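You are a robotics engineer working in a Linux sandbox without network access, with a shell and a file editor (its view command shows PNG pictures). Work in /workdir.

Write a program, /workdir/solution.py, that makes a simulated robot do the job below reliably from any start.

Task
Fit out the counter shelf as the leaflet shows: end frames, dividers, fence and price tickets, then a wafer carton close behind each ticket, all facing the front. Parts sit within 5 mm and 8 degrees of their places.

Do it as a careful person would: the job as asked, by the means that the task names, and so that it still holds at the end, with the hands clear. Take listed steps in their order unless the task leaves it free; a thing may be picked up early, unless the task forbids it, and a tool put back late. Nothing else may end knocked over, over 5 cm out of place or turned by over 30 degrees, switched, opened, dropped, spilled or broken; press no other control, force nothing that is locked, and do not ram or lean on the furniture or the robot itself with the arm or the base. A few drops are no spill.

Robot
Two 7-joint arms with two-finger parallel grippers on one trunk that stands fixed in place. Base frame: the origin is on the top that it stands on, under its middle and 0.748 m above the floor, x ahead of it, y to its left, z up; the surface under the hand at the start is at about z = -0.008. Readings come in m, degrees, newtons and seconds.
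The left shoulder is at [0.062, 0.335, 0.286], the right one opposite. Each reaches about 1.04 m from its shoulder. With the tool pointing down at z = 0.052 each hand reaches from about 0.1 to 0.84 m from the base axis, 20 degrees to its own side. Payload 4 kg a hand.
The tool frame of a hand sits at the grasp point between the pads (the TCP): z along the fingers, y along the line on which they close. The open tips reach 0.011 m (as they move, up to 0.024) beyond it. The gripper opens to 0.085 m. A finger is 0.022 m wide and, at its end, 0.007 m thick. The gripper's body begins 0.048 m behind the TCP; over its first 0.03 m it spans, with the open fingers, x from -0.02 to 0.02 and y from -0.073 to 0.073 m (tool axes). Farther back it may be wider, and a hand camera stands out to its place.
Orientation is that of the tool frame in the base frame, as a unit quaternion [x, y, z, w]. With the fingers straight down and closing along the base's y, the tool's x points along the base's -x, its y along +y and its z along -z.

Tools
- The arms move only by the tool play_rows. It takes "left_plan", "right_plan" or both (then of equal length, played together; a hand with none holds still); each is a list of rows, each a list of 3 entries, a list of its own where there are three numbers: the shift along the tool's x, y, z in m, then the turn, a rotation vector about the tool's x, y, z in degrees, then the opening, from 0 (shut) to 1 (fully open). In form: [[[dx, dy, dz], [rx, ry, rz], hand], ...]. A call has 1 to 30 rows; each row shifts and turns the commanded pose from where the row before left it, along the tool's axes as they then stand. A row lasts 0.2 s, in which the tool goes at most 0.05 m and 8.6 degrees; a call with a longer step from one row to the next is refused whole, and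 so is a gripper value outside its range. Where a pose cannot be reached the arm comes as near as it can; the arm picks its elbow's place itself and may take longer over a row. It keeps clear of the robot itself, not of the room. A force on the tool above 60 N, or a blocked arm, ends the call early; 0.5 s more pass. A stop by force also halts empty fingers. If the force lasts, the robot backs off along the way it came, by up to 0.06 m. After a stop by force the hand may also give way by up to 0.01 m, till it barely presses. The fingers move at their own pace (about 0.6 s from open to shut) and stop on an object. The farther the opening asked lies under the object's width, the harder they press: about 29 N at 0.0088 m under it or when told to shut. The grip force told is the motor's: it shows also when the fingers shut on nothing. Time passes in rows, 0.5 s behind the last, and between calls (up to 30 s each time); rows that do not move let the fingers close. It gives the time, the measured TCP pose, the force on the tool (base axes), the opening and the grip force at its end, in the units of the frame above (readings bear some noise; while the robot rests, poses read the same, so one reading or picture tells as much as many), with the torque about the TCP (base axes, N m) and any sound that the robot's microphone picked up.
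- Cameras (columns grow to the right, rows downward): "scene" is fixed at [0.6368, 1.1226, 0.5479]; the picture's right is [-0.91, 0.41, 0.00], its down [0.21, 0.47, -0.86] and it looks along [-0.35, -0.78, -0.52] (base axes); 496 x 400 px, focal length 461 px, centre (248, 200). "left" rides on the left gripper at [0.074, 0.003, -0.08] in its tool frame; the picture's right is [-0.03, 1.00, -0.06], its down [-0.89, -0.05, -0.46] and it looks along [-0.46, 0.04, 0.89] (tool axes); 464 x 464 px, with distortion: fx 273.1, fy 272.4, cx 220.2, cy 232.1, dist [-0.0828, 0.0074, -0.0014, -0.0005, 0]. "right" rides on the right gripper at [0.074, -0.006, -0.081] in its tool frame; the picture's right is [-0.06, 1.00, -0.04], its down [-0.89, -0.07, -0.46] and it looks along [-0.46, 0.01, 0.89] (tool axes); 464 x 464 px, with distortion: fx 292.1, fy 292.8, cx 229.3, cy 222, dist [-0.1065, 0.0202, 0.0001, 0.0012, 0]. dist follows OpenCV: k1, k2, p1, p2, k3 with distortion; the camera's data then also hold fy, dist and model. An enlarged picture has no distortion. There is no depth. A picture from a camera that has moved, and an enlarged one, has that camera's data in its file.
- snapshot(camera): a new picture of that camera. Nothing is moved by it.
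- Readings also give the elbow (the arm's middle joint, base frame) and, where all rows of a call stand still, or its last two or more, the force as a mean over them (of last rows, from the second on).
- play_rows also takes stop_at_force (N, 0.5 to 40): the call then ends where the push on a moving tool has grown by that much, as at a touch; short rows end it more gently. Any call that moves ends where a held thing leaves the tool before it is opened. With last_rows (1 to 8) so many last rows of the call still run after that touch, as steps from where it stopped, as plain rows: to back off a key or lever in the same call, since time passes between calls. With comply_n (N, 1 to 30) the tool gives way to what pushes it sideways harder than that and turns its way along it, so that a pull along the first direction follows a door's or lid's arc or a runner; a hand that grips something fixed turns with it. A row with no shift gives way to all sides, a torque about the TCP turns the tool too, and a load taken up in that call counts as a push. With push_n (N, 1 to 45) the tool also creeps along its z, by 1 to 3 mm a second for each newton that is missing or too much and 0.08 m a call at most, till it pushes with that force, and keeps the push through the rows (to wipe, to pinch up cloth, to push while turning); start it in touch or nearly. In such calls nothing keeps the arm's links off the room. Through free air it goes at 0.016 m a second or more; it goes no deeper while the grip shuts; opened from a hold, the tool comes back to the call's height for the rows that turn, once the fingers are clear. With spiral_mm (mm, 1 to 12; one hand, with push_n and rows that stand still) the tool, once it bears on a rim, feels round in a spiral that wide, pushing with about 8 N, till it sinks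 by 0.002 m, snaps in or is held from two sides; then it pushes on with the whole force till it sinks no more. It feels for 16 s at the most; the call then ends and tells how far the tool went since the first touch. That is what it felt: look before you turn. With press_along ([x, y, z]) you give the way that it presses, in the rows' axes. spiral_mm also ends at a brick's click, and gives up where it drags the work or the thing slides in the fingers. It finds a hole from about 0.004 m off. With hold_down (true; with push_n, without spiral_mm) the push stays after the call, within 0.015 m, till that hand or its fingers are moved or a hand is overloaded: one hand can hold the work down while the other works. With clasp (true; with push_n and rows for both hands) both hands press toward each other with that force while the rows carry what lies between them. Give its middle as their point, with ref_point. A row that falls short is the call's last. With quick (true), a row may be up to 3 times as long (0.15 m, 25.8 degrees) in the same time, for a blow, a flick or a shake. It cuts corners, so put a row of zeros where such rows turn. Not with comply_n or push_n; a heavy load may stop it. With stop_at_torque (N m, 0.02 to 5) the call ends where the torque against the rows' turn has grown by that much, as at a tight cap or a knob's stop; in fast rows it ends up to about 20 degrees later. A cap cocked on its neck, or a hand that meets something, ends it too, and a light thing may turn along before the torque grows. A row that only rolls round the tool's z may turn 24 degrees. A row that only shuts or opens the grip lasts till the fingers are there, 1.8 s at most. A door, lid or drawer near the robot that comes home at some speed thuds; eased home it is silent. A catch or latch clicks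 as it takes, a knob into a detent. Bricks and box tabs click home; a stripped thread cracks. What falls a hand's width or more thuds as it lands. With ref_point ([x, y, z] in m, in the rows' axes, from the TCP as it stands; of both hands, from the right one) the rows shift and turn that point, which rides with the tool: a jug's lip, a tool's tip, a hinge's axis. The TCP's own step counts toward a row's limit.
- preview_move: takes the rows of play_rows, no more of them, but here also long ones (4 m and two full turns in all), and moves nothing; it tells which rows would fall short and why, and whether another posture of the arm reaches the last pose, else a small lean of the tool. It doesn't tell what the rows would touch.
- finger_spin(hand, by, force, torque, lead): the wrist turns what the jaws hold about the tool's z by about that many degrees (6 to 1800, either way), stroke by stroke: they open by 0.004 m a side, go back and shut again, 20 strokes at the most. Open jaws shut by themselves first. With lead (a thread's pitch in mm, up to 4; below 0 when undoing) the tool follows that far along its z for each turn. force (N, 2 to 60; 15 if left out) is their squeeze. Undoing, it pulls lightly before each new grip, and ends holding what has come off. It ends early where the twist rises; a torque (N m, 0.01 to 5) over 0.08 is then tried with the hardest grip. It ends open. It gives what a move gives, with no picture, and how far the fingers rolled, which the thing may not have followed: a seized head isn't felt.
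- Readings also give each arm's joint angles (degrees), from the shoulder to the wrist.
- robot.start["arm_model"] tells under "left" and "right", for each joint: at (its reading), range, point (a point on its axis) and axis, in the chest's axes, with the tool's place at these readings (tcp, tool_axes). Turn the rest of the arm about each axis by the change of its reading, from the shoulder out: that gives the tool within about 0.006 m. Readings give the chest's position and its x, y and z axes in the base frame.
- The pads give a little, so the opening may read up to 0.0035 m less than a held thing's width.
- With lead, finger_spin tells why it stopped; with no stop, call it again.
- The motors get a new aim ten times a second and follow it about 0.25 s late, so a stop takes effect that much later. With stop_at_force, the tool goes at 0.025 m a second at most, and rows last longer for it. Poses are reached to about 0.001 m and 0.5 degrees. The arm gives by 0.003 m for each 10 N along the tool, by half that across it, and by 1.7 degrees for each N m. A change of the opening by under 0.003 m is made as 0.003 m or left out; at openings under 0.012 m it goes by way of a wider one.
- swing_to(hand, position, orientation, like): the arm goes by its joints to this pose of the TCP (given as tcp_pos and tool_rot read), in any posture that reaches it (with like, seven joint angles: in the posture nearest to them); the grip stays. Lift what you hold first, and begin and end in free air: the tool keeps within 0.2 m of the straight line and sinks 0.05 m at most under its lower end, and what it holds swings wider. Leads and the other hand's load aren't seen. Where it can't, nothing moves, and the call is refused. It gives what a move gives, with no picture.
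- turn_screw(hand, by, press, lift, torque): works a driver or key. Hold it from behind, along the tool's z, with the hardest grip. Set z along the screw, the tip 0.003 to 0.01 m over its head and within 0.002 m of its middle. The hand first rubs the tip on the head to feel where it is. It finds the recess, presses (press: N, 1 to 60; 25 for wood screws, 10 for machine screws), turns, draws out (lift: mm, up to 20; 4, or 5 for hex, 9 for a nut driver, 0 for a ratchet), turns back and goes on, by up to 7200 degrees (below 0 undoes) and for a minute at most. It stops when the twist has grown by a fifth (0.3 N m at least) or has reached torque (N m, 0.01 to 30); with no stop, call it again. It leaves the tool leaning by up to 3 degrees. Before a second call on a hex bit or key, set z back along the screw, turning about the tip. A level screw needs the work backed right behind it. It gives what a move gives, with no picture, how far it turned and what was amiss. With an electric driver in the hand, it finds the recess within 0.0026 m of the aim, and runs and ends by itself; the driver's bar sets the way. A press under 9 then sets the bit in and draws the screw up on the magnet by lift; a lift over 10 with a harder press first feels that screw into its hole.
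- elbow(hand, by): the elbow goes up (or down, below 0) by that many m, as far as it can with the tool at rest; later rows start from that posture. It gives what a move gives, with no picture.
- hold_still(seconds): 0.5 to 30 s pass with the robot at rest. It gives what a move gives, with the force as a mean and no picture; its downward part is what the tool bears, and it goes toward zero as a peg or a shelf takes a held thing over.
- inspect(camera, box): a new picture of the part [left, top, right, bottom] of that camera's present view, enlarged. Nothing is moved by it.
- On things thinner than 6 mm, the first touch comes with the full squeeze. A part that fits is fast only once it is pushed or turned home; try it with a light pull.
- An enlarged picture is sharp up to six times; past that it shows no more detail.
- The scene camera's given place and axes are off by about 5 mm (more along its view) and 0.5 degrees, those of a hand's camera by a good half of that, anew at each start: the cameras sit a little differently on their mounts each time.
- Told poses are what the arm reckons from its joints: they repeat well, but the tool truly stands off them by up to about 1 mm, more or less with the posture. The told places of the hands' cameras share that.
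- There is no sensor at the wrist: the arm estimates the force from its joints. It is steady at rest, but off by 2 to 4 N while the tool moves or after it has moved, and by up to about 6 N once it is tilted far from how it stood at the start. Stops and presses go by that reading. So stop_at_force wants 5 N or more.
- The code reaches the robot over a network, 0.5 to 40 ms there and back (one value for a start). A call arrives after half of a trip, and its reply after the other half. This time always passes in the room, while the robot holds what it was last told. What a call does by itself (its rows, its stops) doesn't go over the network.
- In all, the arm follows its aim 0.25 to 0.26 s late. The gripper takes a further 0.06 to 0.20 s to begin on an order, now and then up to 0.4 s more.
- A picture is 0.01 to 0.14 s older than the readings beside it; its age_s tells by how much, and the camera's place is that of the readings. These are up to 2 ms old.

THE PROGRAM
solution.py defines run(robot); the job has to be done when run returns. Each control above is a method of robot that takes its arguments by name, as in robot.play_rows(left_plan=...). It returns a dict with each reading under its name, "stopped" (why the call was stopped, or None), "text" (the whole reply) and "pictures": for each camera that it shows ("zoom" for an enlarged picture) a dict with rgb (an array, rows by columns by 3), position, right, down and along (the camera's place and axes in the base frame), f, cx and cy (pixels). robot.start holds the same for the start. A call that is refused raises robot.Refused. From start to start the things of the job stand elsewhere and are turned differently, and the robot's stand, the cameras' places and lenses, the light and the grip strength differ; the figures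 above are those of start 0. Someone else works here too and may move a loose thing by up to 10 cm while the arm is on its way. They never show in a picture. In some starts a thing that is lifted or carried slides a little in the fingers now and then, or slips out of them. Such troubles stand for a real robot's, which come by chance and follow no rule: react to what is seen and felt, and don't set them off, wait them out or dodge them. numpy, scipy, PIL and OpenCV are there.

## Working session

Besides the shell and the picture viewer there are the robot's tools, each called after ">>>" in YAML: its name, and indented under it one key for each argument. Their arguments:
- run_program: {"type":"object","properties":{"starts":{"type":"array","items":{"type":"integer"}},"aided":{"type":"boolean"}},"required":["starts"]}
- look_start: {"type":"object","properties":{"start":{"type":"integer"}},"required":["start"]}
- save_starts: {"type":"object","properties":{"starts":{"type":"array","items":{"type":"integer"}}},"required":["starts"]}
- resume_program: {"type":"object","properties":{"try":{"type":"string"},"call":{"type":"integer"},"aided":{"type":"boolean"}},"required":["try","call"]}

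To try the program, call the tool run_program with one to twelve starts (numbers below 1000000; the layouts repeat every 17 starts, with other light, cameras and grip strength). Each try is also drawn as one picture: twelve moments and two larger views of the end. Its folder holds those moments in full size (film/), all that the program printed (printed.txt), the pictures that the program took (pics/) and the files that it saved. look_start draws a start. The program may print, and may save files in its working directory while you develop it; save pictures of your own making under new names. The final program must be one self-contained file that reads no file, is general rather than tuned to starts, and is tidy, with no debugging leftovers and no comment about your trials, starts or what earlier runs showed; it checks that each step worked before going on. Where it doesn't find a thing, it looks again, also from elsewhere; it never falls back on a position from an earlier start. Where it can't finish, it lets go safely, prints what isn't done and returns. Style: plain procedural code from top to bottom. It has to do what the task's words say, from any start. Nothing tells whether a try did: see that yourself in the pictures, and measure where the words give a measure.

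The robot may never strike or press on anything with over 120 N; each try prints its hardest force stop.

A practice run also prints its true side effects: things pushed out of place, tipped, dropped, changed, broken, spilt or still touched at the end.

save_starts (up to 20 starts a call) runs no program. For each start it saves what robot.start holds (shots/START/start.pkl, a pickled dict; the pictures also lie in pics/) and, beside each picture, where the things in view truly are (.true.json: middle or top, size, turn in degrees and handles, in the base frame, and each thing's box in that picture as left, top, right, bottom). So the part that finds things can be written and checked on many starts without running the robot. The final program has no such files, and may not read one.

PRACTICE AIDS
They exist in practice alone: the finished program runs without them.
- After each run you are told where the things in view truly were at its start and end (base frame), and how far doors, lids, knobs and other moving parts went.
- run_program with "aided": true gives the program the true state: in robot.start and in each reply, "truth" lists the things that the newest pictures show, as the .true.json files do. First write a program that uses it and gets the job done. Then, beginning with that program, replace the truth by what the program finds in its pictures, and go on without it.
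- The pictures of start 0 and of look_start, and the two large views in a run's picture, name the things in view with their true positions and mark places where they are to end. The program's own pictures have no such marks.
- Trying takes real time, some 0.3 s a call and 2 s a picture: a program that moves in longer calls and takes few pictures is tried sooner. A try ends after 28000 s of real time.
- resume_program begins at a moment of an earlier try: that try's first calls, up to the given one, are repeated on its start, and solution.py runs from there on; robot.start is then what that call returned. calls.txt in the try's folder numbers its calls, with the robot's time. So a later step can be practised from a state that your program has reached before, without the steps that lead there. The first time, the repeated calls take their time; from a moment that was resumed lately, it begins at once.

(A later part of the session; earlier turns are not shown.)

```bash
cd /workdir/src; wc -l *.py; cat p1_base.py p2_shapes.py
```

```text
   29 dev.py
  131 p1_base.py
  170 p2_shapes.py
  410 p3_vision.py
  277 p4_motion.py
  178 p5_grasps.py
  165 p6_survey.py
  284 p7_job.py
   35 x1.py
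   55 x2.py
   67 x3.py
   82 x4.py
   11 x5.py
 1894 total
"""Fit out the counter shelf in the leaflet's order: end frames, dividers, tickets, fence, cartons.

Lengths are in metres and angles in degrees. A pose is a 4 x 4 matrix in the base frame. The frame
of a part has its origin under the middle of its foot, x along it, -y to its front and z up.
"""
import functools
import itertools

import cv2
import numpy as np
from scipy.ndimage import gaussian_filter1d, map_coordinates, maximum_filter, maximum_filter1d
from scipy.optimize import least_squares
from scipy.spatial import cKDTree
from scipy.spatial.transform import Rotation

# The kit at its nominal size; the true size is measured on the shelf. The shelf's origin lies on
# the counter under its middle front socket.
COLOURS = ("red", "yellow", "green", "purple")  # left to right, as on the leaflet
LANES = (-0.117, -0.039, 0.039, 0.117)
RAILS = (-0.156, -0.078, 0.0, 0.078, 0.156)
SOCKETS = np.array([(x, y, 0.05) for y in (0.0, 0.1) for x in RAILS]
                   + [(-0.148, -0.024, 0.05), (0.148, -0.024, 0.05)])
RIM_INNER, RIM_OUTER = 0.0044, 0.0068
SIZE = {"end frame": (0.104, 0.004, 0.102), "divider": (0.104, 0.004, 0.062),
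        "fence": (0.3, 0.004, 0.059), "ticket": (0.06, 0.003, 0.05), "carton": (0.06, 0.03, 0.125)}
BARS = {"end frame": (0.026, 0.0555, 0.085), "divider": (0.026, 0.045), "fence": (0.026, 0.042)}
SUPPLY_FLOOR, SUPPLY_TOP = 0.004, 0.019
# How busy and how light the print on a front (-1) or a back (1) is at each tenth of the height.
PRINTS = {("ticket", -1): ((0.3, 0.6, 0.9, 1.0, 1.0, 0.5, 0.3, 0.7, 0.5), (0.5, 0.3, -0.3, -0.4, 0.0, 0.7, -0.7, 0.6, -0.4)),
          ("ticket", 1): ((0.0,) * 9, (0.0,) * 9),
          ("carton", -1): ((0.3, 0.2, 0.2, 0.3, 0.3, 0.4, 0.8, 0.8, 0.3), (-0.3, -0.6, 0.3, 0.5, -0.9, 0.2, 1.0, -0.8, -0.2)),
          ("carton", 1): ((0.4, 0.8, 0.9, 0.9, 0.5, 0.1, 0.3, 0.3, 0.1), (-0.5, -0.2, 0.2, 0.8, 0.1, -0.9, 0.3, 0.6, -0.3))}

# The robot.
HANDS = ("left", "right")
OTHER = {"left": "right", "right": "left"}
SHOULDER = {"left": np.array([0.06, 0.33, 0.286]), "right": np.array([0.06, -0.33, 0.286])}
UPPER_ARM, FOREARM, WRIST_BEHIND_TCP = 0.4208, 0.3143, 0.3095
FULL_OPENING = 0.085
PARKING = {"left": (0.22, 0.6, 0.34, 50), "right": (0.25, -0.06, 0.34, 60)}

UP = np.array([0.0, 0.0, 1.0])
world = {}
chance = np.random.default_rng(0)


class Trouble(Exception):
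    """A step did not work out."""


# ---------------------------------------------------------------- geometry

def shift(x=0.0, y=0.0, z=0.0):
    pose = np.eye(4)
    pose[:3, 3] = x, y, z
    return pose


def turn(axis, degrees):
    i, j = {"x": (1, 2), "y": (2, 0), "z": (0, 1)}[axis]
    c, s = np.cos(np.radians(degrees)), np.sin(np.radians(degrees))
    pose = np.eye(4)
    pose[i, i], pose[i, j], pose[j, i], pose[j, j] = c, -s, s, c
    return pose


def nudge(six):
    """The pose made of a shift and a rotation vector (in radians)."""
    pose = shift(*six[:3])
    pose[:3, :3] = cv2.Rodrigues(np.array(six[3:6], float))[0]
    return pose


def about(pivot, change):
    """A change given in the pivot's frame, as it acts in the frame that the pivot is given in."""
    return pivot @ change @ inverse(pivot)


def inverse(pose):
    return np.linalg.inv(pose)


def carry(pose, points):
    return np.asarray(points, float) @ pose[:3, :3].T + pose[:3, 3]


def rotation_vector(pose):
    return np.degrees(Rotation.from_matrix(pose[:3, :3]).as_rotvec())


def yaw_of(pose):
    return np.degrees(np.arctan2(pose[1, 0], pose[0, 0]))


def wrapped(degrees):
    return (degrees + 180) % 360 - 180


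def length(vectors):
    return np.linalg.norm(vectors, axis=-1)


def unit(vectors):
    return vectors / np.maximum(length(vectors), 1e-12)[..., None]


def scaled(x=0.0, y=0.0, z=0.0):
    """A shift given in the kit's nominal measures."""
    return shift(*world["scale"] * np.array([x, y, z]))


def size_of(kind):
    return world["scale"] * np.array(SIZE[kind])


def corners(size, floor=0.0):
    """The corners of a box that stands on its frame's origin, from the height floor up."""
    return np.array([(x * size[0], y * size[1], z)
                     for z in (floor, size[2]) for x in (-0.5, 0.5) for y in (-0.5, 0.5)])


def hand_pose(x, y, z, heading, tilt=0.0, lean=0.0):
    """Fingers down, the camera's side toward heading; tilt leans the wrist to that side."""
    return shift(x, y, z) @ turn("z", heading) @ turn("x", 180 + lean) @ turn("y", -tilt)


def hand_numbers(pose):
    """The arguments of hand_pose that give this pose."""
    heading = np.arctan2(pose[0, 1], -pose[1, 1])
    tilt = np.arctan2(-pose[2, 0], -pose[2, 2])
    return np.r_[pose[:3, 3], np.degrees([heading, tilt, np.arcsin(-pose[2, 1])])]


# ---------------------------------------------------------------- shapes
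# A prism is given by its two end faces. A solid is a prism given by ten outward planes.

def brick(x, y, z):
    return np.array([[(x[0], y[0], h), (x[1], y[0], h), (x[1], y[1], h), (x[0], y[1], h)] for h in z])


def rod(a, b, radius):
    along = unit(np.subtract(b, a))
    across = unit(np.cross(along, (0, 1, 0) if abs(along[1]) < 0.9 else UP))
    angles = (np.arange(8)[:, None] + 0.5) * np.pi / 4
    ring = 1.05 * radius * (np.cos(angles) * across + np.sin(angles) * np.cross(along, across))
    return np.array([ring + a, ring + b])


def solids_of(prisms):
    solids = []
    for prism in prisms:
        axis = prism[1, 0] - prism[0, 0]
        normals = unit(np.vstack([np.cross(np.roll(prism[0], 1, 0) - prism[0], axis), axis, axis]))
        planes = np.column_stack([normals, -(normals * np.vstack([prism[0], prism[:, 0]])).sum(1)])
        planes *= -np.sign(planes @ np.r_[prism.mean((0, 1)), 1])[:, None]
        solids.append(planes[np.arange(10) % len(planes)])
    return np.reshape(solids, (-1, 10, 4))


def beads(a, b, pitch):
    """Evenly spread points from a to b, at most a pitch apart."""
    return np.linspace(a, b, int(np.ceil(length(np.subtract(b, a)).max() / pitch)) + 1)


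def skin_of(prism, pitch):
    """Points all over a prism's surface."""
    face = prism[0]
    rings = [np.vstack([beads(a, b, pitch)[1:] for a, b in zip(ring, np.roll(ring, 1, 0))])
             for ring in beads(face, 0.9 * face.mean(0) + 0.1 * face, 2 * pitch)]
    axis = prism[1, 0] - face[0]
    return np.vstack([*beads(rings[0], rings[0] + axis, pitch), *rings[1:], *(ring + axis for ring in rings[1:])])


def distances(points, solids):
    """How far each point (columns) lies outside each solid (rows)."""
    planes = solids.transpose(1, 0, 2).reshape(-1, 4).astype(np.float32)
    heights = planes[:, :3] @ points.T.astype(np.float32) + planes[:, 3:]
    return heights.reshape(10, len(solids), len(points)).max(0)


def gap(points, solids):
    """The least distance between the points and the solids, as far as it is under 5 cm."""
    near = distances(points[::12], solids).min(1) < 0.09
    return distances(points, solids[near]).min(initial=0.05)


def screened(eye, points, solids, beyond=-0.004):
    """Whether a solid cuts the line of sight to each point, up to so far beyond it."""
    rays = points - eye
    height = (solids @ np.r_[eye, 1]).T[..., None].astype(np.float32)
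    slope = (solids[..., :3].transpose(1, 0, 2) @ unit(rays).T).astype(np.float32) + 1e-9
    crossing = -height / slope
    enter = np.where(slope < 0, crossing, 0).max(0)
    leave = np.where(slope > 0, crossing, np.inf).min(0)
    return (enter < np.minimum(leave, length(rays) + beyond)).any(0)


def tip_reach(opening):
    """How far the finger tips stand beyond the TCP at this opening."""
    return np.sqrt(0.0572 ** 2 - (opening / 2 - 0.005) ** 2) - 0.033


def hand_prisms(opening):
    """The hand in the tool frame, from the fingers back to the wrist."""
    pad, tip = opening / 2, tip_reach(opening)
    knuckle_y = np.interp(opening, (0, 0.0425), (0.0625, 0.069))
    knuckle_z = np.interp(opening, (0, FULL_OPENING), (-0.066, -0.088))
    finger = [(pad, tip), (pad + 0.007, tip), (pad + 0.012, tip - 0.009),
              (pad + 0.013, tip - 0.038), (pad, tip - 0.038)]
    link = [(pad, tip - 0.038), (pad + 0.015, tip - 0.038), (0.02, -0.08), (0.006, -0.08)]
    knuckle = [(pad + 0.013, tip - 0.038), (pad + 0.029, tip - 0.043), (knuckle_y, knuckle_z + 0.003),
               (knuckle_y, knuckle_z - 0.007), (0.035, -0.095), (0.02, -0.08)]
    prisms = [np.array([[(x, side * y, z) for y, z in outline] for x in (-half, half)])
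              for outline, half in ((finger, 0.011), (link, 0.0195), (knuckle, 0.0135))
              for side in (-1, 1)]
    return prisms + [brick((-0.016, 0.016), (-0.042, 0.042), (-0.048, -0.095)),
                     brick((-0.053, -0.03), (-0.018, 0.018), (-0.08, -0.12)),
                     brick((0.064, 0.098), (-0.02, 0.02), (-0.076, -0.115)),
                     brick((0.03, 0.08), (-0.046, 0.046), (-0.138, -0.168)),
                     rod((0, 0, -0.095), (0, 0, -0.35), 0.039)]


@functools.lru_cache(maxsize=None)
def hand_body(opening):
    """The hand's solids and points on its surface, in the tool frame."""
    prisms = hand_prisms(opening)
    pitches = [0.004] * 2 + [0.008] * 4 + [0.012] * 4 + [0.02]
    return solids_of(prisms), np.vstack([skin_of(*pair) for pair in zip(prisms, pitches)])


def wires_of(kind):
    """The straight pieces of a wire part: their ends and radius."""
    half, top, bend = SIZE[kind][0] / 2 - 0.002, SIZE[kind][2] - 0.002, 0.0085
    side = [(half, 0.002), (half, top - bend), (half - 0.29 * bend, top - 0.29 * bend), (half - bend, top)]
    hoop = side + [(-x, z) for x, z in side[::-1]]
    pieces = [(a, b, 0.002) for a, b in zip(hoop, hoop[1:])]
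    pieces += [((-half, z), (half, z), 0.0017) for z in BARS[kind]]
    if kind == "fence":
        pieces += [((x, BARS[kind][0]), (x, top), 0.001) for x in np.linspace(-half, half, 9)[1:-1]]
    scale = world["scale"]
    return [(scale * np.array([a[0], 0, a[1]]), scale * np.array([b[0], 0, b[1]]), scale * radius)
            for a, b, radius in pieces]


@functools.lru_cache(maxsize=None)
def part_body(kind):
    """A part's solids and points all over it, in its own frame."""
    if kind in BARS:
        wires = wires_of(kind)
        return solids_of([rod(*wire) for wire in wires]), np.vstack([beads(a, b, 0.004) for a, b, _ in wires])
    x, y, z = size_of(kind)
    prism = brick((-x / 2, x / 2), (-y / 2, y / 2), (0, z))
    return solids_of([prism]), skin_of(prism, 0.006)


def pose_of(part):
    return tool_pose(part["hand"]) @ inverse(part["grasp"]) if part["hand"] else part["pose"]


def middle_of(kind, pose):
    return pose @ shift(z=size_of(kind)[2] / 2)


def shelf_solids():
    prisms = [brick((-0.168, 0.168), (-0.048, 0.124), (0, 0.028)),
              brick((-0.154, 0.154), (-0.06, -0.048), (0, 0.03)),
              brick((-0.166, 0.166), (0.116, 0.124), (0, 0.154))]
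    prisms += [rod(socket * (1, 1, 0), socket - (0, 0, 0.002), RIM_OUTER) for socket in SOCKETS]
    return solids_of([world["scale"] * prism for prism in prisms]) @ inverse(world["shelf"])


def scenery(without=None):
    """The solids of all that stands still. Tops are taken a little low, since finger tips may touch them."""
    robot = [rod(SHOULDER[hand] * (1, 1, 0), SHOULDER[hand] + 0.05 * UP, 0.052) for hand in HANDS]
    robot += [rod((0, 0, -0.01), (0, 0, 0.08), 0.05), rod((-0.08, 0, 0.115), (0.06, 0, 0.115), 0.025),
              rod((0, 0, 0.1), (-0.136, 0, 0.647), 0.025)]
    solids = [solids_of([brick((-2, 2), (-2, 2), (-1, world["counter"] - 0.002))] + robot + [*world["supplies"].values()])]
    if world["shelf"] is not None:
        solids.append(shelf_solids())
    return np.vstack(solids + [part_body(part["kind"])[0] @ inverse(part["pose"]) for part in world["parts"]
                               if part is not without and not part["hand"] and not part["lost"]])


def back_room():
    """The room behind the shelf that belongs to the leaflet and to the wall."""
    wall = solids_of([brick((0.46, 1), (-2, 2), (-1, 2))]) @ turn("z", 45)
    if world["shelf"] is None:
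        return wall
    slope = np.array([[(x, y, z) for y, z in ((0.17, 0), (0.35, 0.27), (0.6, 0.27), (0.6, 0))] for x in (-0.35, 0.4)])
    return np.vstack([wall, solids_of([slope]) @ inverse(world["shelf"])])


def wrist_of(pose):
    return pose[:3, 3] - WRIST_BEHIND_TCP * pose[:3, 2]


def arm_solids(hand):
    """The arm and its hand as they stand now."""
    pose, elbow = tool_pose(hand), np.array(world["readings"][hand + "_elbow"])
    links = solids_of([rod(SHOULDER[hand], elbow, 0.05), rod(elbow, wrist_of(pose), 0.05)])
    return np.vstack([links, hand_body(round(grip_width(hand), 3))[0] @ inverse(pose)])
```

```bash
cd /workdir/src; cat p4_motion.py p5_grasps.py
```

```text
# ---------------------------------------------------------------- moving

def read(reply):
    world["readings"].update(reply)
    return reply


def tool_pose(hand):
    pose = shift(*world["readings"][hand + "_tcp_pos"])
    pose[:3, :3] = Rotation.from_quat(world["readings"][hand + "_tool_rot"]).as_matrix()
    return pose


def grip_width(hand):
    return float(np.clip(world["readings"][hand + "_grip_width"], 0, FULL_OPENING))


def held_by(hand):
    return next((part for part in world["parts"] if part["hand"] == hand), None)


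def rest(seconds=0.5):
    read(world["robot"].hold_still(seconds=seconds))


def posture(hand, pose):
    """The elbow's place and the last joint's angle at this pose with the elbow up, or None if out of reach."""
    reach = wrist_of(pose) - SHOULDER[hand]
    span = length(reach)
    if not 0.245 < span < 0.725 or length(reach[:2]) < 0.1:
        return None
    pitch = np.degrees(np.arccos(reach[2] / span)
                       - np.arccos((UPPER_ARM ** 2 + span ** 2 - FOREARM ** 2) / (2 * UPPER_ARM * span)))
    bend = np.degrees(np.arccos((span ** 2 - UPPER_ARM ** 2 - FOREARM ** 2) / (2 * UPPER_ARM * FOREARM)))
    upper_arm = turn("z", np.degrees(np.arctan2(reach[1], reach[0]))) @ turn("y", pitch)
    wrist = (upper_arm @ turn("y", bend))[:3, :3].T @ pose[:3, :3]
    roll, flex, twist = np.degrees([np.arctan2(wrist[1, 2], wrist[0, 2]), np.arccos(np.clip(wrist[2, 2], -1, 1)),
                                    np.arctan2(wrist[2, 1], wrist[2, 0])])
    if pitch < -15 or abs(roll) > 120 or not 8 < flex < 112 or abs(twist) > 168:
        return None
    return SHOULDER[hand] + UPPER_ARM * upper_arm[:3, 2], twist


def bearing(hand, numbers):
    """The direction from the shoulder to the hand, seen from above."""
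    offset = carry(hand_pose(*numbers), (0, 0, -WRIST_BEHIND_TCP / 2)) - SHOULDER[hand]
    return np.degrees(np.arctan2(offset[1], offset[0]))


def steps_through(hand, poses, step, swing=7.5):
    """Poses a row apart from the present aim on, turning the way that the last joint allows."""
    here = hand_numbers(world["aim"][hand])
    twist = world["readings"][hand + "_joint angles"][6] * (1 if hand == "right" else -1)
    twist += wrapped(here[3] - bearing(hand, here) - twist)
    steps = []
    for pose in poses:
        there = hand_numbers(pose)
        sweep = wrapped(bearing(hand, there) - bearing(hand, here))
        change = wrapped(there[3] - here[3])
        if abs(change) + abs(sweep) > 25 and abs(twist + change - sweep) > 180:
            change -= 360 * np.sign(twist + change - sweep)
        twist += change - sweep
        there[3] = here[3] + change
        turning = np.hypot(abs(change) + abs(there[4] - here[4]), there[5] - here[5])
        count = int(np.ceil(max(length(there[:3] - here[:3]) / step, turning / swing, 1)))
        steps += [hand_pose(*numbers) for numbers in np.linspace(here, there, count + 1)[1:]]
        here = there
    return steps


def rows_for(hand, steps):
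    moves = [inverse(a) @ b for a, b in zip([world["aim"][hand]] + steps, steps)]
    opening = float(np.clip(world["opening"][hand] / FULL_OPENING, 0, 1))
    return [[m[:3, 3].tolist(), rotation_vector(m).tolist(), opening] for m in moves]


def in_reach(hand, poses):
    rows = rows_for(hand, steps_through(hand, poses, step=0.3, swing=50))
    try:
        return "fall short" not in world["robot"].preview_move(**{hand + "_plan": rows})["text"]
    except world["robot"].Refused:
        return False


def play(hand, poses, step=0.035, **options):
    """Lead the hand through the poses. Returns None, or why it did not get there."""
    steps = steps_through(hand, poses, step)
    for first in range(0, len(steps), 30):
        batch = steps[first:first + 30]
        reply = read(world["robot"].play_rows(**{hand + "_plan": rows_for(hand, batch)}, **options))
        miss = inverse(batch[-1]) @ tool_pose(hand)
        why = reply["stopped"]
        if "out of reach" in reply["text"] and (length(miss[:3, 3]) > 0.002 or length(rotation_vector(miss)) > 1):
            why = why or "out of reach"
        if why and "on the row's line" in why:
            line = beads(world["aim"][hand][:3, 3], batch[-1][:3, 3], 0.0001)
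            nearest = line[length(line - tool_pose(hand)[:3, 3]).argmin()]
            world["aim"][hand] = shift(*nearest - line[-1]) @ batch[-1]
        else:
            world["aim"][hand] = tool_pose(hand) if why else batch[-1]
        if why:
            return why
    return None


def move(hand, *poses, step=0.035):
    why = play(hand, poses, step)
    if why:
        raise Trouble(f"the {hand} hand did not arrive ({why})")


def feel_toward(hand, pose, force=7):
    """Go straight and slowly until something is touched. Returns how far short of the pose that was."""
    why = play(hand, [pose], step=0.004, stop_at_force=force)
    if why and "as was asked" not in why:
        raise Trouble(f"the {hand} hand was stopped ({why})")
    return length(pose[:3, 3] - world["aim"][hand][:3, 3])


def set_opening(hand, opening):
    opening = round(float(np.clip(opening, 0, FULL_OPENING)), 4)
    if opening != world["opening"][hand] or abs(opening - grip_width(hand)) > 0.002:
        world["opening"][hand] = opening
        play(hand, [world["aim"][hand]] * 2)


def load_points(hand):
    """Points all over the hand and what it holds, in the tool frame."""
    points, part = hand_body(round(grip_width(hand), 3))[1], held_by(hand)
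    return np.vstack([points, carry(inverse(part["grasp"]), part_body(part["kind"])[1])]) if part else points


def arm_and_load(hand):
    part = held_by(hand)
    load = [part_body(part["kind"])[0] @ inverse(pose_of(part))] if part else []
    return np.vstack([arm_solids(hand), *load])


def elbow_room(pose, elbow, points, other_arm):
    """The gap between the other arm and a forearm with these points of its hand."""
    return min(distances(beads(elbow, wrist_of(pose), 0.03), other_arm).min() - 0.045, gap(carry(pose, points[::3]), other_arm))


def way_is_clear(hand, poses, solids, other_arm):
    """Check a way that goes straight up, across and straight down; near its ends it may pass things closely."""
    points, start = load_points(hand), world["aim"][hand]
    tight = min(0.001, *(gap(carry(pose, points), solids) - 0.001 for pose in (start, poses[-1])))
    all_solids, reached = np.vstack([solids, back_room()]), None
    for pose in steps_through(hand, poses, step=0.015):
        arm = posture(hand, pose)
        if reached and (arm is None or abs(arm[1] - reached[1]) > 60):
            return False
        reached = arm
        near_end = any(np.allclose(pose[:2], end[:2], atol=1e-5) for end in (start, poses[-1]))
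        if gap(carry(pose, points), solids if near_end else all_solids) < (tight if near_end else 0.018):
            return False
        from_ends = min(length((pose - end)[:2, 3]) for end in (start, poses[-1]))
        if arm and elbow_room(pose, arm[0], points, other_arm) < min(0.005 + from_ends / 3, 0.035):
            return False
    return True


def possible_ways(hand, goal):
    """Ways up, across and down to the goal: the straight ones from low to high, then detours from short to long."""
    start = world["aim"][hand]
    ends = np.array([hand_numbers(start), hand_numbers(goal)])
    low, high = ends[:, 2].min(), max(*ends[:, 2], 0.38)

    def way(heights, hubs):
        up, down = (shift(z=max(height - pose[2, 3], 0)) @ pose for pose, height in zip((start, goal), heights))
        return [up, *hubs, down, goal]

    for height in np.arange(low, high + 0.02, 0.02):
        yield way((height, height), [])
    ends[:, 3] = [wrapped(end[3] - bearing(hand, end)) for end in ends]
    detours = []
    for count in (1, 2) * 250:
        hubs = []
        for share in np.sort(chance.random(count)):
            hub = ends[0] + share * (ends[1] - ends[0]) + chance.normal(size=6) * (0.11, 0.11, 0, 20, 5, 0)
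            hub[2] = chance.uniform(low, high)
            hub[3] += bearing(hand, (*hub[:3], 0))
            hubs.append(hand_pose(*hub))
        detours.append(way(chance.uniform(low, high, 2), hubs))
    yield from sorted((poses for poses in detours if all(posture(hand, pose) for pose in poses[1:])),
                      key=lambda poses: length(np.diff([start, *poses], axis=0)[:, :3, 3]).sum())


def way_to(hand, goal, onward=()):
    """A clear way to the goal from which the onward poses are in reach too, or None."""
    solids, other_arm = scenery(), arm_and_load(OTHER[hand])
    clear = (poses for poses in possible_ways(hand, goal) if way_is_clear(hand, poses, solids, other_arm))
    refused = []
    for poses in clear:
        if refused.count(len(poses)) < 2 or len(poses) > 3:
            if in_reach(hand, [*poses, *onward]):
                return poses
            refused.append(len(poses))
        if len(refused) > 7:
            break
    return None


def travel(hand, goal, onward=()):
    way = way_to(hand, goal, onward)
    if way is None:
        raise Trouble(f"the {hand} hand has no clear way")
    move(hand, *way)


def rise(hand):
    """Lift the hand straight up above everything on the counter, as far as the arm reaches."""
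    pose = world["aim"][hand]
    lifts = np.arange(world["counter"] + 0.2 - pose[2, 3], 0, -0.01)
    lift = next((lift for lift in lifts if posture(hand, shift(z=lift) @ pose)), 0)
    if lift:
        move(hand, shift(z=lift) @ pose, step=0.02)


def park(hand):
    if length(world["aim"][hand][:3, 3] - PARKING[hand][:3]) > 0.01:
        travel(hand, hand_pose(*PARKING[hand]))


# ---------------------------------------------------------------- choosing where to look from

@functools.lru_cache(maxsize=None)
def glances():
    """Ways to hold the camera: the hand's turn, the direction from the thing to the camera, and the bother."""
    table = []
    for heading, tilt, lean in itertools.product(range(0, 360, 30), range(-45, 31, 15), range(-30, 31, 15)):
        pose = hand_pose(0, 0, 0, heading, tilt, lean)
        for bother, ray in ((0, (-0.24, 0, 0.97)), (0.4, (0, 0, 1)), (0.4, (-0.3, 0.35, 0.89)), (0.4, (-0.3, -0.35, 0.89))):
            table.append((pose, heading, -pose[:3, :3] @ ray, bother + np.hypot(tilt, lean) / 40))
    return [np.array(column) for column in zip(*table)]


def viewpoints(hand, points, directions, distance, heading, part):
    """Hand poses that show the points from about one of these directions, the best first."""
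    turns, headings, toward, bother = glances()
    off = np.degrees(np.arccos(np.clip((toward @ unit(np.atleast_2d(directions)).T).max(1), -1, 1)))
    wanted, weight = (hand_numbers(world["aim"][hand])[3], 1 / 200) if heading is None else (heading, 1 / 10)
    costs = (bother + off / 8 + weight * np.abs(wrapped(headings - wanted)))[:, None] + [0, 0.6, 1.4, 2.4]
    solids, other_arm = np.vstack([scenery(without=part), arm_solids(OTHER[hand])]), arm_and_load(OTHER[hand])
    low = solids_of([brick((-2, 2), (-2, 2), (-1, world["counter"] + 0.17))])
    obstacles = np.vstack([solids, back_room(), low])
    own_solids, own_points = hand_body(round(grip_width(hand), 3))
    side, found = world["lens"][hand]["rgb"].shape[0], []
    for i, j in zip(*np.unravel_index(np.argsort(costs, axis=None), costs.shape)):
        if len(found) > 5 and costs[i, j] > found[0][0]:
            break
        eye = points.mean(0) + toward[i] * distance * (1, 1.25, 1.5, 1.8)[j]
        pose = shift(*eye) @ turns[i] @ shift(*-world["mount"][hand][:3, 3])
        arm = posture(hand, pose)
        if arm and gap(carry(pose, own_points[::3]), obstacles) > 0.025 and elbow_room(pose, arm[0], own_points, other_arm) > 0.04:
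            seen = (np.abs(project(lens_at(hand, pose), points) - side / 2) < 0.47 * side).all(1)
            seen &= ~screened(eye, points, np.vstack([solids, own_solids @ inverse(pose)]))
            found = sorted(found + [(costs[i, j] + 6 * (1 - seen.mean()), pose)], key=lambda entry: entry[0])
    return [pose for _, pose in found[:6]]


def look_at(hand, points, directions, distance, heading=None, part=None):
    """Bring the hand's camera to where it sees the points, and take a picture of them."""
    for pose in viewpoints(hand, points, directions, distance, heading, part):
        way = way_to(hand, pose)
        if way:
            move(hand, *way)
            rest()
            return look(hand, points)
    raise Trouble(f"the {hand} camera has no view")


def from_above(azimuth, slant):
    """The direction that leans from straight up by slant, toward the azimuth."""
    return (turn("z", azimuth) @ turn("y", slant))[:3, 2]


# ---------------------------------------------------------------- choosing grasps and routes

def handles_of(kind):
    """Where a part can be taken: the spot, the way in, the closing direction, the width, the depth and the bother.

    A handle without depth is a pinch with the finger tips, for a part that lies flat.
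    """
    size, axes = size_of(kind), np.eye(3)
    middle = size[2] / 2 * UP
    if kind in BARS:
        for x in (0, -0.018, 0.018, -0.034, 0.034) + ((-0.06, 0.06, -0.1, 0.1) if kind == "fence" else ()):
            yield np.array([x, 0, size[2]]), -UP, axes[1], size[1], 0.028, abs(x) / 0.04
        for (a, b, radius), roll in itertools.product(wires_of(kind), (-30, 0, 30, 150, 180, 210)):
            way = Rotation.from_rotvec(np.radians(roll) * unit(b - a)).apply(axes[1])
            for spot in beads(a, b, 0.018)[1:-1] if radius > 0.0013 else []:
                bother = 3 + length(spot - 1.2 * middle) / 0.02 + (roll % 180 != 0)
                yield spot, way, np.cross(way, unit(b - a)), 2 * radius, 0.0, bother
        return
    for across, inward, along in itertools.permutations(range(3)):
        if size[across] > 0.07 or size[along] < 0.01:
            continue
        spare = size[along] / 2 - 0.016
        depths = [0.0] if size[inward] < 0.01 else [0.017, 0.013] if kind == "ticket" else [0.028, 0.02]
        for side, share, depth in itertools.product((-1, 1), (0, -0.5, 0.5, -1, 1) if spare > 0.005 else (0,), depths):
            spot = middle + side * size[inward] / 2 * axes[inward] + share * spare * axes[along]
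            bother = 1.5 * (across != 1) + 0.5 * abs(share) + 0.6 * (depth < depths[0])
            yield spot, -side * axes[inward], axes[across], size[across], depth, bother


@functools.lru_cache(maxsize=None)
def grasps_of(kind):
    """All grasps of a part; tool is the tool's pose in the part's frame."""
    size, grasps = size_of(kind), []
    for spot, way, closing, width, depth, bother in handles_of(kind):
        margin = (0.02 if depth else 0.008) if kind in BARS else 0.018 if kind == "carton" else 0.013
        opening = round(min(width + margin, FULL_OPENING), 3)
        pitches = (0, -10, 10, -20, 20, -32, 32, -45, 45) if depth else (0,)
        for side, pitch in itertools.product((-1, 1), pitches):
            tool = shift(*spot)
            tool[:3, :3] = np.column_stack([np.cross(side * closing, way), side * closing, way])
            tips = tool @ turn("y", pitch) @ shift(z=depth)
            tool = tips @ shift(z=-tip_reach(width))
            overhang = np.abs(tips[:3, 3] - size[2] / 2 * UP) - np.maximum(size / 2 - 0.008, 0.014)
            room = distances(carry(inverse(tool), part_body(kind)[1]), hand_body(opening)[0]).min()
            if room > 0.001 and (not depth or overhang.max() < 0):
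                grasps.append({"tool": tool, "width": width, "depth": depth, "opening": opening, "number": len(grasps),
                               "bother": bother + abs(pitch) / 60 + max(0.004 - room, 0) / 0.002})
    return grasps


def stand_off(tool, grasp):
    """Where the hand stops before it goes in for a grasp."""
    return tool @ shift(z=-grasp["depth"] - 0.04)


@functools.lru_cache(maxsize=None)
def parked_shoulder(hand):
    """The shoulder and the upper arm of a parked arm."""
    elbow = posture(hand, hand_pose(*PARKING[hand]))[0]
    return solids_of([rod(SHOULDER[hand], elbow, 0.05), rod(SHOULDER[hand] - 0.06 * UP, SHOULDER[hand] + 0.05 * UP, 0.06)])


def crampedness(room, least, ample):
    return 3 * max(ample - room, 0) / (ample - least) if room > least else np.inf


def awkwardness(part, pose, giver=None):
    """How awkward each grasp (columns) is for each hand (rows) with the part at this pose; infinite if impossible."""
    grasps, solids, behind = grasps_of(part["kind"]), scenery(without=part), back_room()
    if giver:
        solids = np.vstack([solids, arm_solids(giver)])
    table = np.full((len(HANDS), len(grasps)), np.inf)
    for grasp in grasps:
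        tool = pose @ grasp["tool"]
        slant = np.degrees(np.arccos(np.clip(-tool[2, 2], -1, 1)))
        if slant > (75 if giver else 55):
            continue
        costs, points = table[:, grasp["number"]], hand_body(grasp["opening"])[1]
        poses = (tool, stand_off(tool, grasp), shift(z=0 if giver else 0.13) @ tool)
        for row, hand in enumerate(HANDS):
            arms = [posture(hand, each) for each in poses] if hand != giver else [None]
            if not all(arms) or np.ptp([twist for _, twist in arms]) > 60:
                continue
            room = min(elbow_room(poses[i], arms[i][0], points, parked_shoulder(OTHER[hand])) for i in (0, 2))
            stretch = max(abs(length(wrist_of(each) - SHOULDER[hand]) - 0.485) for each in poses)
            failures = sum(hand == other and np.abs((inverse(tool) @ failed - np.eye(4)) * (1, 1, 1, 15)).max() < 0.2
                           for other, failed in part["failures"])
            costs[row] = (crampedness(room, 0.012, 0.04) + crampedness(0.24 - stretch, 0, 0.03) / 2
                          + max(abs(arms[0][1]) - 110, 0) / 40 + slant / 40 + 2 * failures)
        if np.isfinite(costs).any():
            points = carry(tool, points)
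            swept = [points, points[::2] - 0.02 * tool[:3, 2]] + [points[i::3] + 0.015 * (1 + i) * UP for i in range(3) if not giver]
            costs += crampedness(gap(np.vstack(swept), solids), 0.0015, 0.008) + 3 * (gap(points[::5], behind) < 0)
    return table


def goal_poses(part):
    """The poses at which the part is in its place."""
    return [world["shelf"] @ part["place"] @ turn("z", yaw) for yaw in ((0, 180) if part["kind"] in BARS else (0,))]


def stations(part):
    """Free places on the shelf where the part can be stood, to be taken again in another way."""
    family = [other for other in world["parts"] if SIZE[other["kind"]][:2] == SIZE[part["kind"]][:2]]
    places = [world["shelf"] @ other["place"] @ scaled(y=0.04 * (part["kind"] == "carton")) for other in family]
    return [place @ turn("z", yaw) for place in places for yaw in (0, 180)
            if all(other is part or other["lost"] or length((other["pose"] - place)[:3, 3]) > 0.05 for other in family)]


def routes(part):
    """Poses to set the part down at, and for each the bother up to its place, by hand and grasp."""
    poses = goal_poses(part)
    tables = [awkwardness(part, pose) for pose in poses]
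    direct = np.min(tables, axis=0) + [grasp["bother"] for grasp in grasps_of(part["kind"])]
    for pose in stations(part):
        table = awkwardness(part, pose)
        poses.append(pose)
        tables.append(table + 4 + (table + direct).min())
    return poses, np.array(tables)


def meeting_pose(part, grasps):
    """A pose in the air at which each hand can hold the part by its grasp, or None."""
    left, right = (grasps[hand]["tool"] for hand in HANDS)
    points = {hand: carry(grasps[hand]["tool"], hand_body(grasps[hand]["opening"])[1]) for hand in HANDS}
    if not (-0.6 < left[:3, 2] @ right[:3, 2] < 0.5
            and gap(points["right"], hand_body(grasps["left"]["opening"])[0] @ inverse(left)) > 0.007):
        return None
    across, down = unit((right - left)[:3, 2]), unit((right + left)[:3, 2])
    frame = np.eye(4)
    frame[:3, :3] = np.cross(down, across), across, -down
    body = np.vstack([*points.values(), part_body(part["kind"])[1]])[::3]
    solids = np.vstack([scenery(without=part), back_room()])
    spots = carry(world["shelf"], [(x, 0.05, z) for x in (-0.16, -0.05, 0.06, 0.17) for z in (0.21, 0.29)])
    for spot in sorted(spots, key=lambda spot: length(spot - pose_of(part)[:3, 3])):
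        for yaw in (-30, -15, -45, 0):
            pose = shift(*spot) @ turn("z", yaw) @ frame @ shift(z=-size_of(part["kind"])[2] / 2)
            arms = [posture(hand, pose @ grasps[hand]["tool"] @ shift(z=z)) for hand in HANDS for z in (0.02, -0.08)]
            if all(arm and abs(arm[1]) < 150 for arm in arms) and gap(carry(pose, body), solids) > 0.025:
                return pose
    return None


def exchange(part, hand, grasp, onward, times=2):
    """A pose at which to offer the part to the other hand so that it can get to its place, or None."""
    other = OTHER[hand]
    costs = onward[HANDS.index(other)]
    firm = [each for each in grasps_of(part["kind"]) if each["depth"] and abs(each["tool"][:3, 2] @ grasp["tool"][:3, 2]) < 0.6]
    for next_grasp in sorted(firm, key=lambda each: each["bother"] + min(costs[each["number"]], 20))[:20 * times]:
        arrives = np.isfinite(costs[next_grasp["number"]])
        pose = meeting_pose(part, {hand: grasp, other: next_grasp}) if arrives or times > 1 else None
        if pose is not None and (arrives or exchange(part, other, next_grasp, onward, times - 1) is not None):
            return pose
    return None


def stands_upright(pose):
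    return pose[2, 2] > 0.98


def ranked_grasps(part):
    """Ways to take the part that lead to its place, the best first: the hand, the grasp and the tool's pose."""
    grasps, pose = grasps_of(part["kind"]), pose_of(part)
    leans, poses = [0], [pose]
    if part["kind"] == "ticket" and part["supply"]:
        leans = (0, -3, 3, -6, 6)
        slot = shift(*carry(pose, 0.008 * UP)) @ turn("z", yaw_of(pose))
        poses = [slot @ turn("x", lean) @ shift(z=-0.008) for lean in leans]
    onward = routes(part)[1].min(0)
    costs = np.array([awkwardness(part, each, part["hand"]) + abs(lean) / 6 for lean, each in zip(leans, poses)])
    costs += np.minimum(onward, 14) + [grasp["bother"] for grasp in grasps]
    for i, row, number in zip(*np.unravel_index(np.argsort(costs, axis=None)[:24], costs.shape)):
        hand, grasp = HANDS[row], grasps[number]
        if np.isfinite(costs[i, row, number]):
            if np.isfinite(onward[row, number]) or exchange(part, hand, grasp, onward) is not None:
                yield hand, grasp, poses[i] @ grasp["tool"]
```

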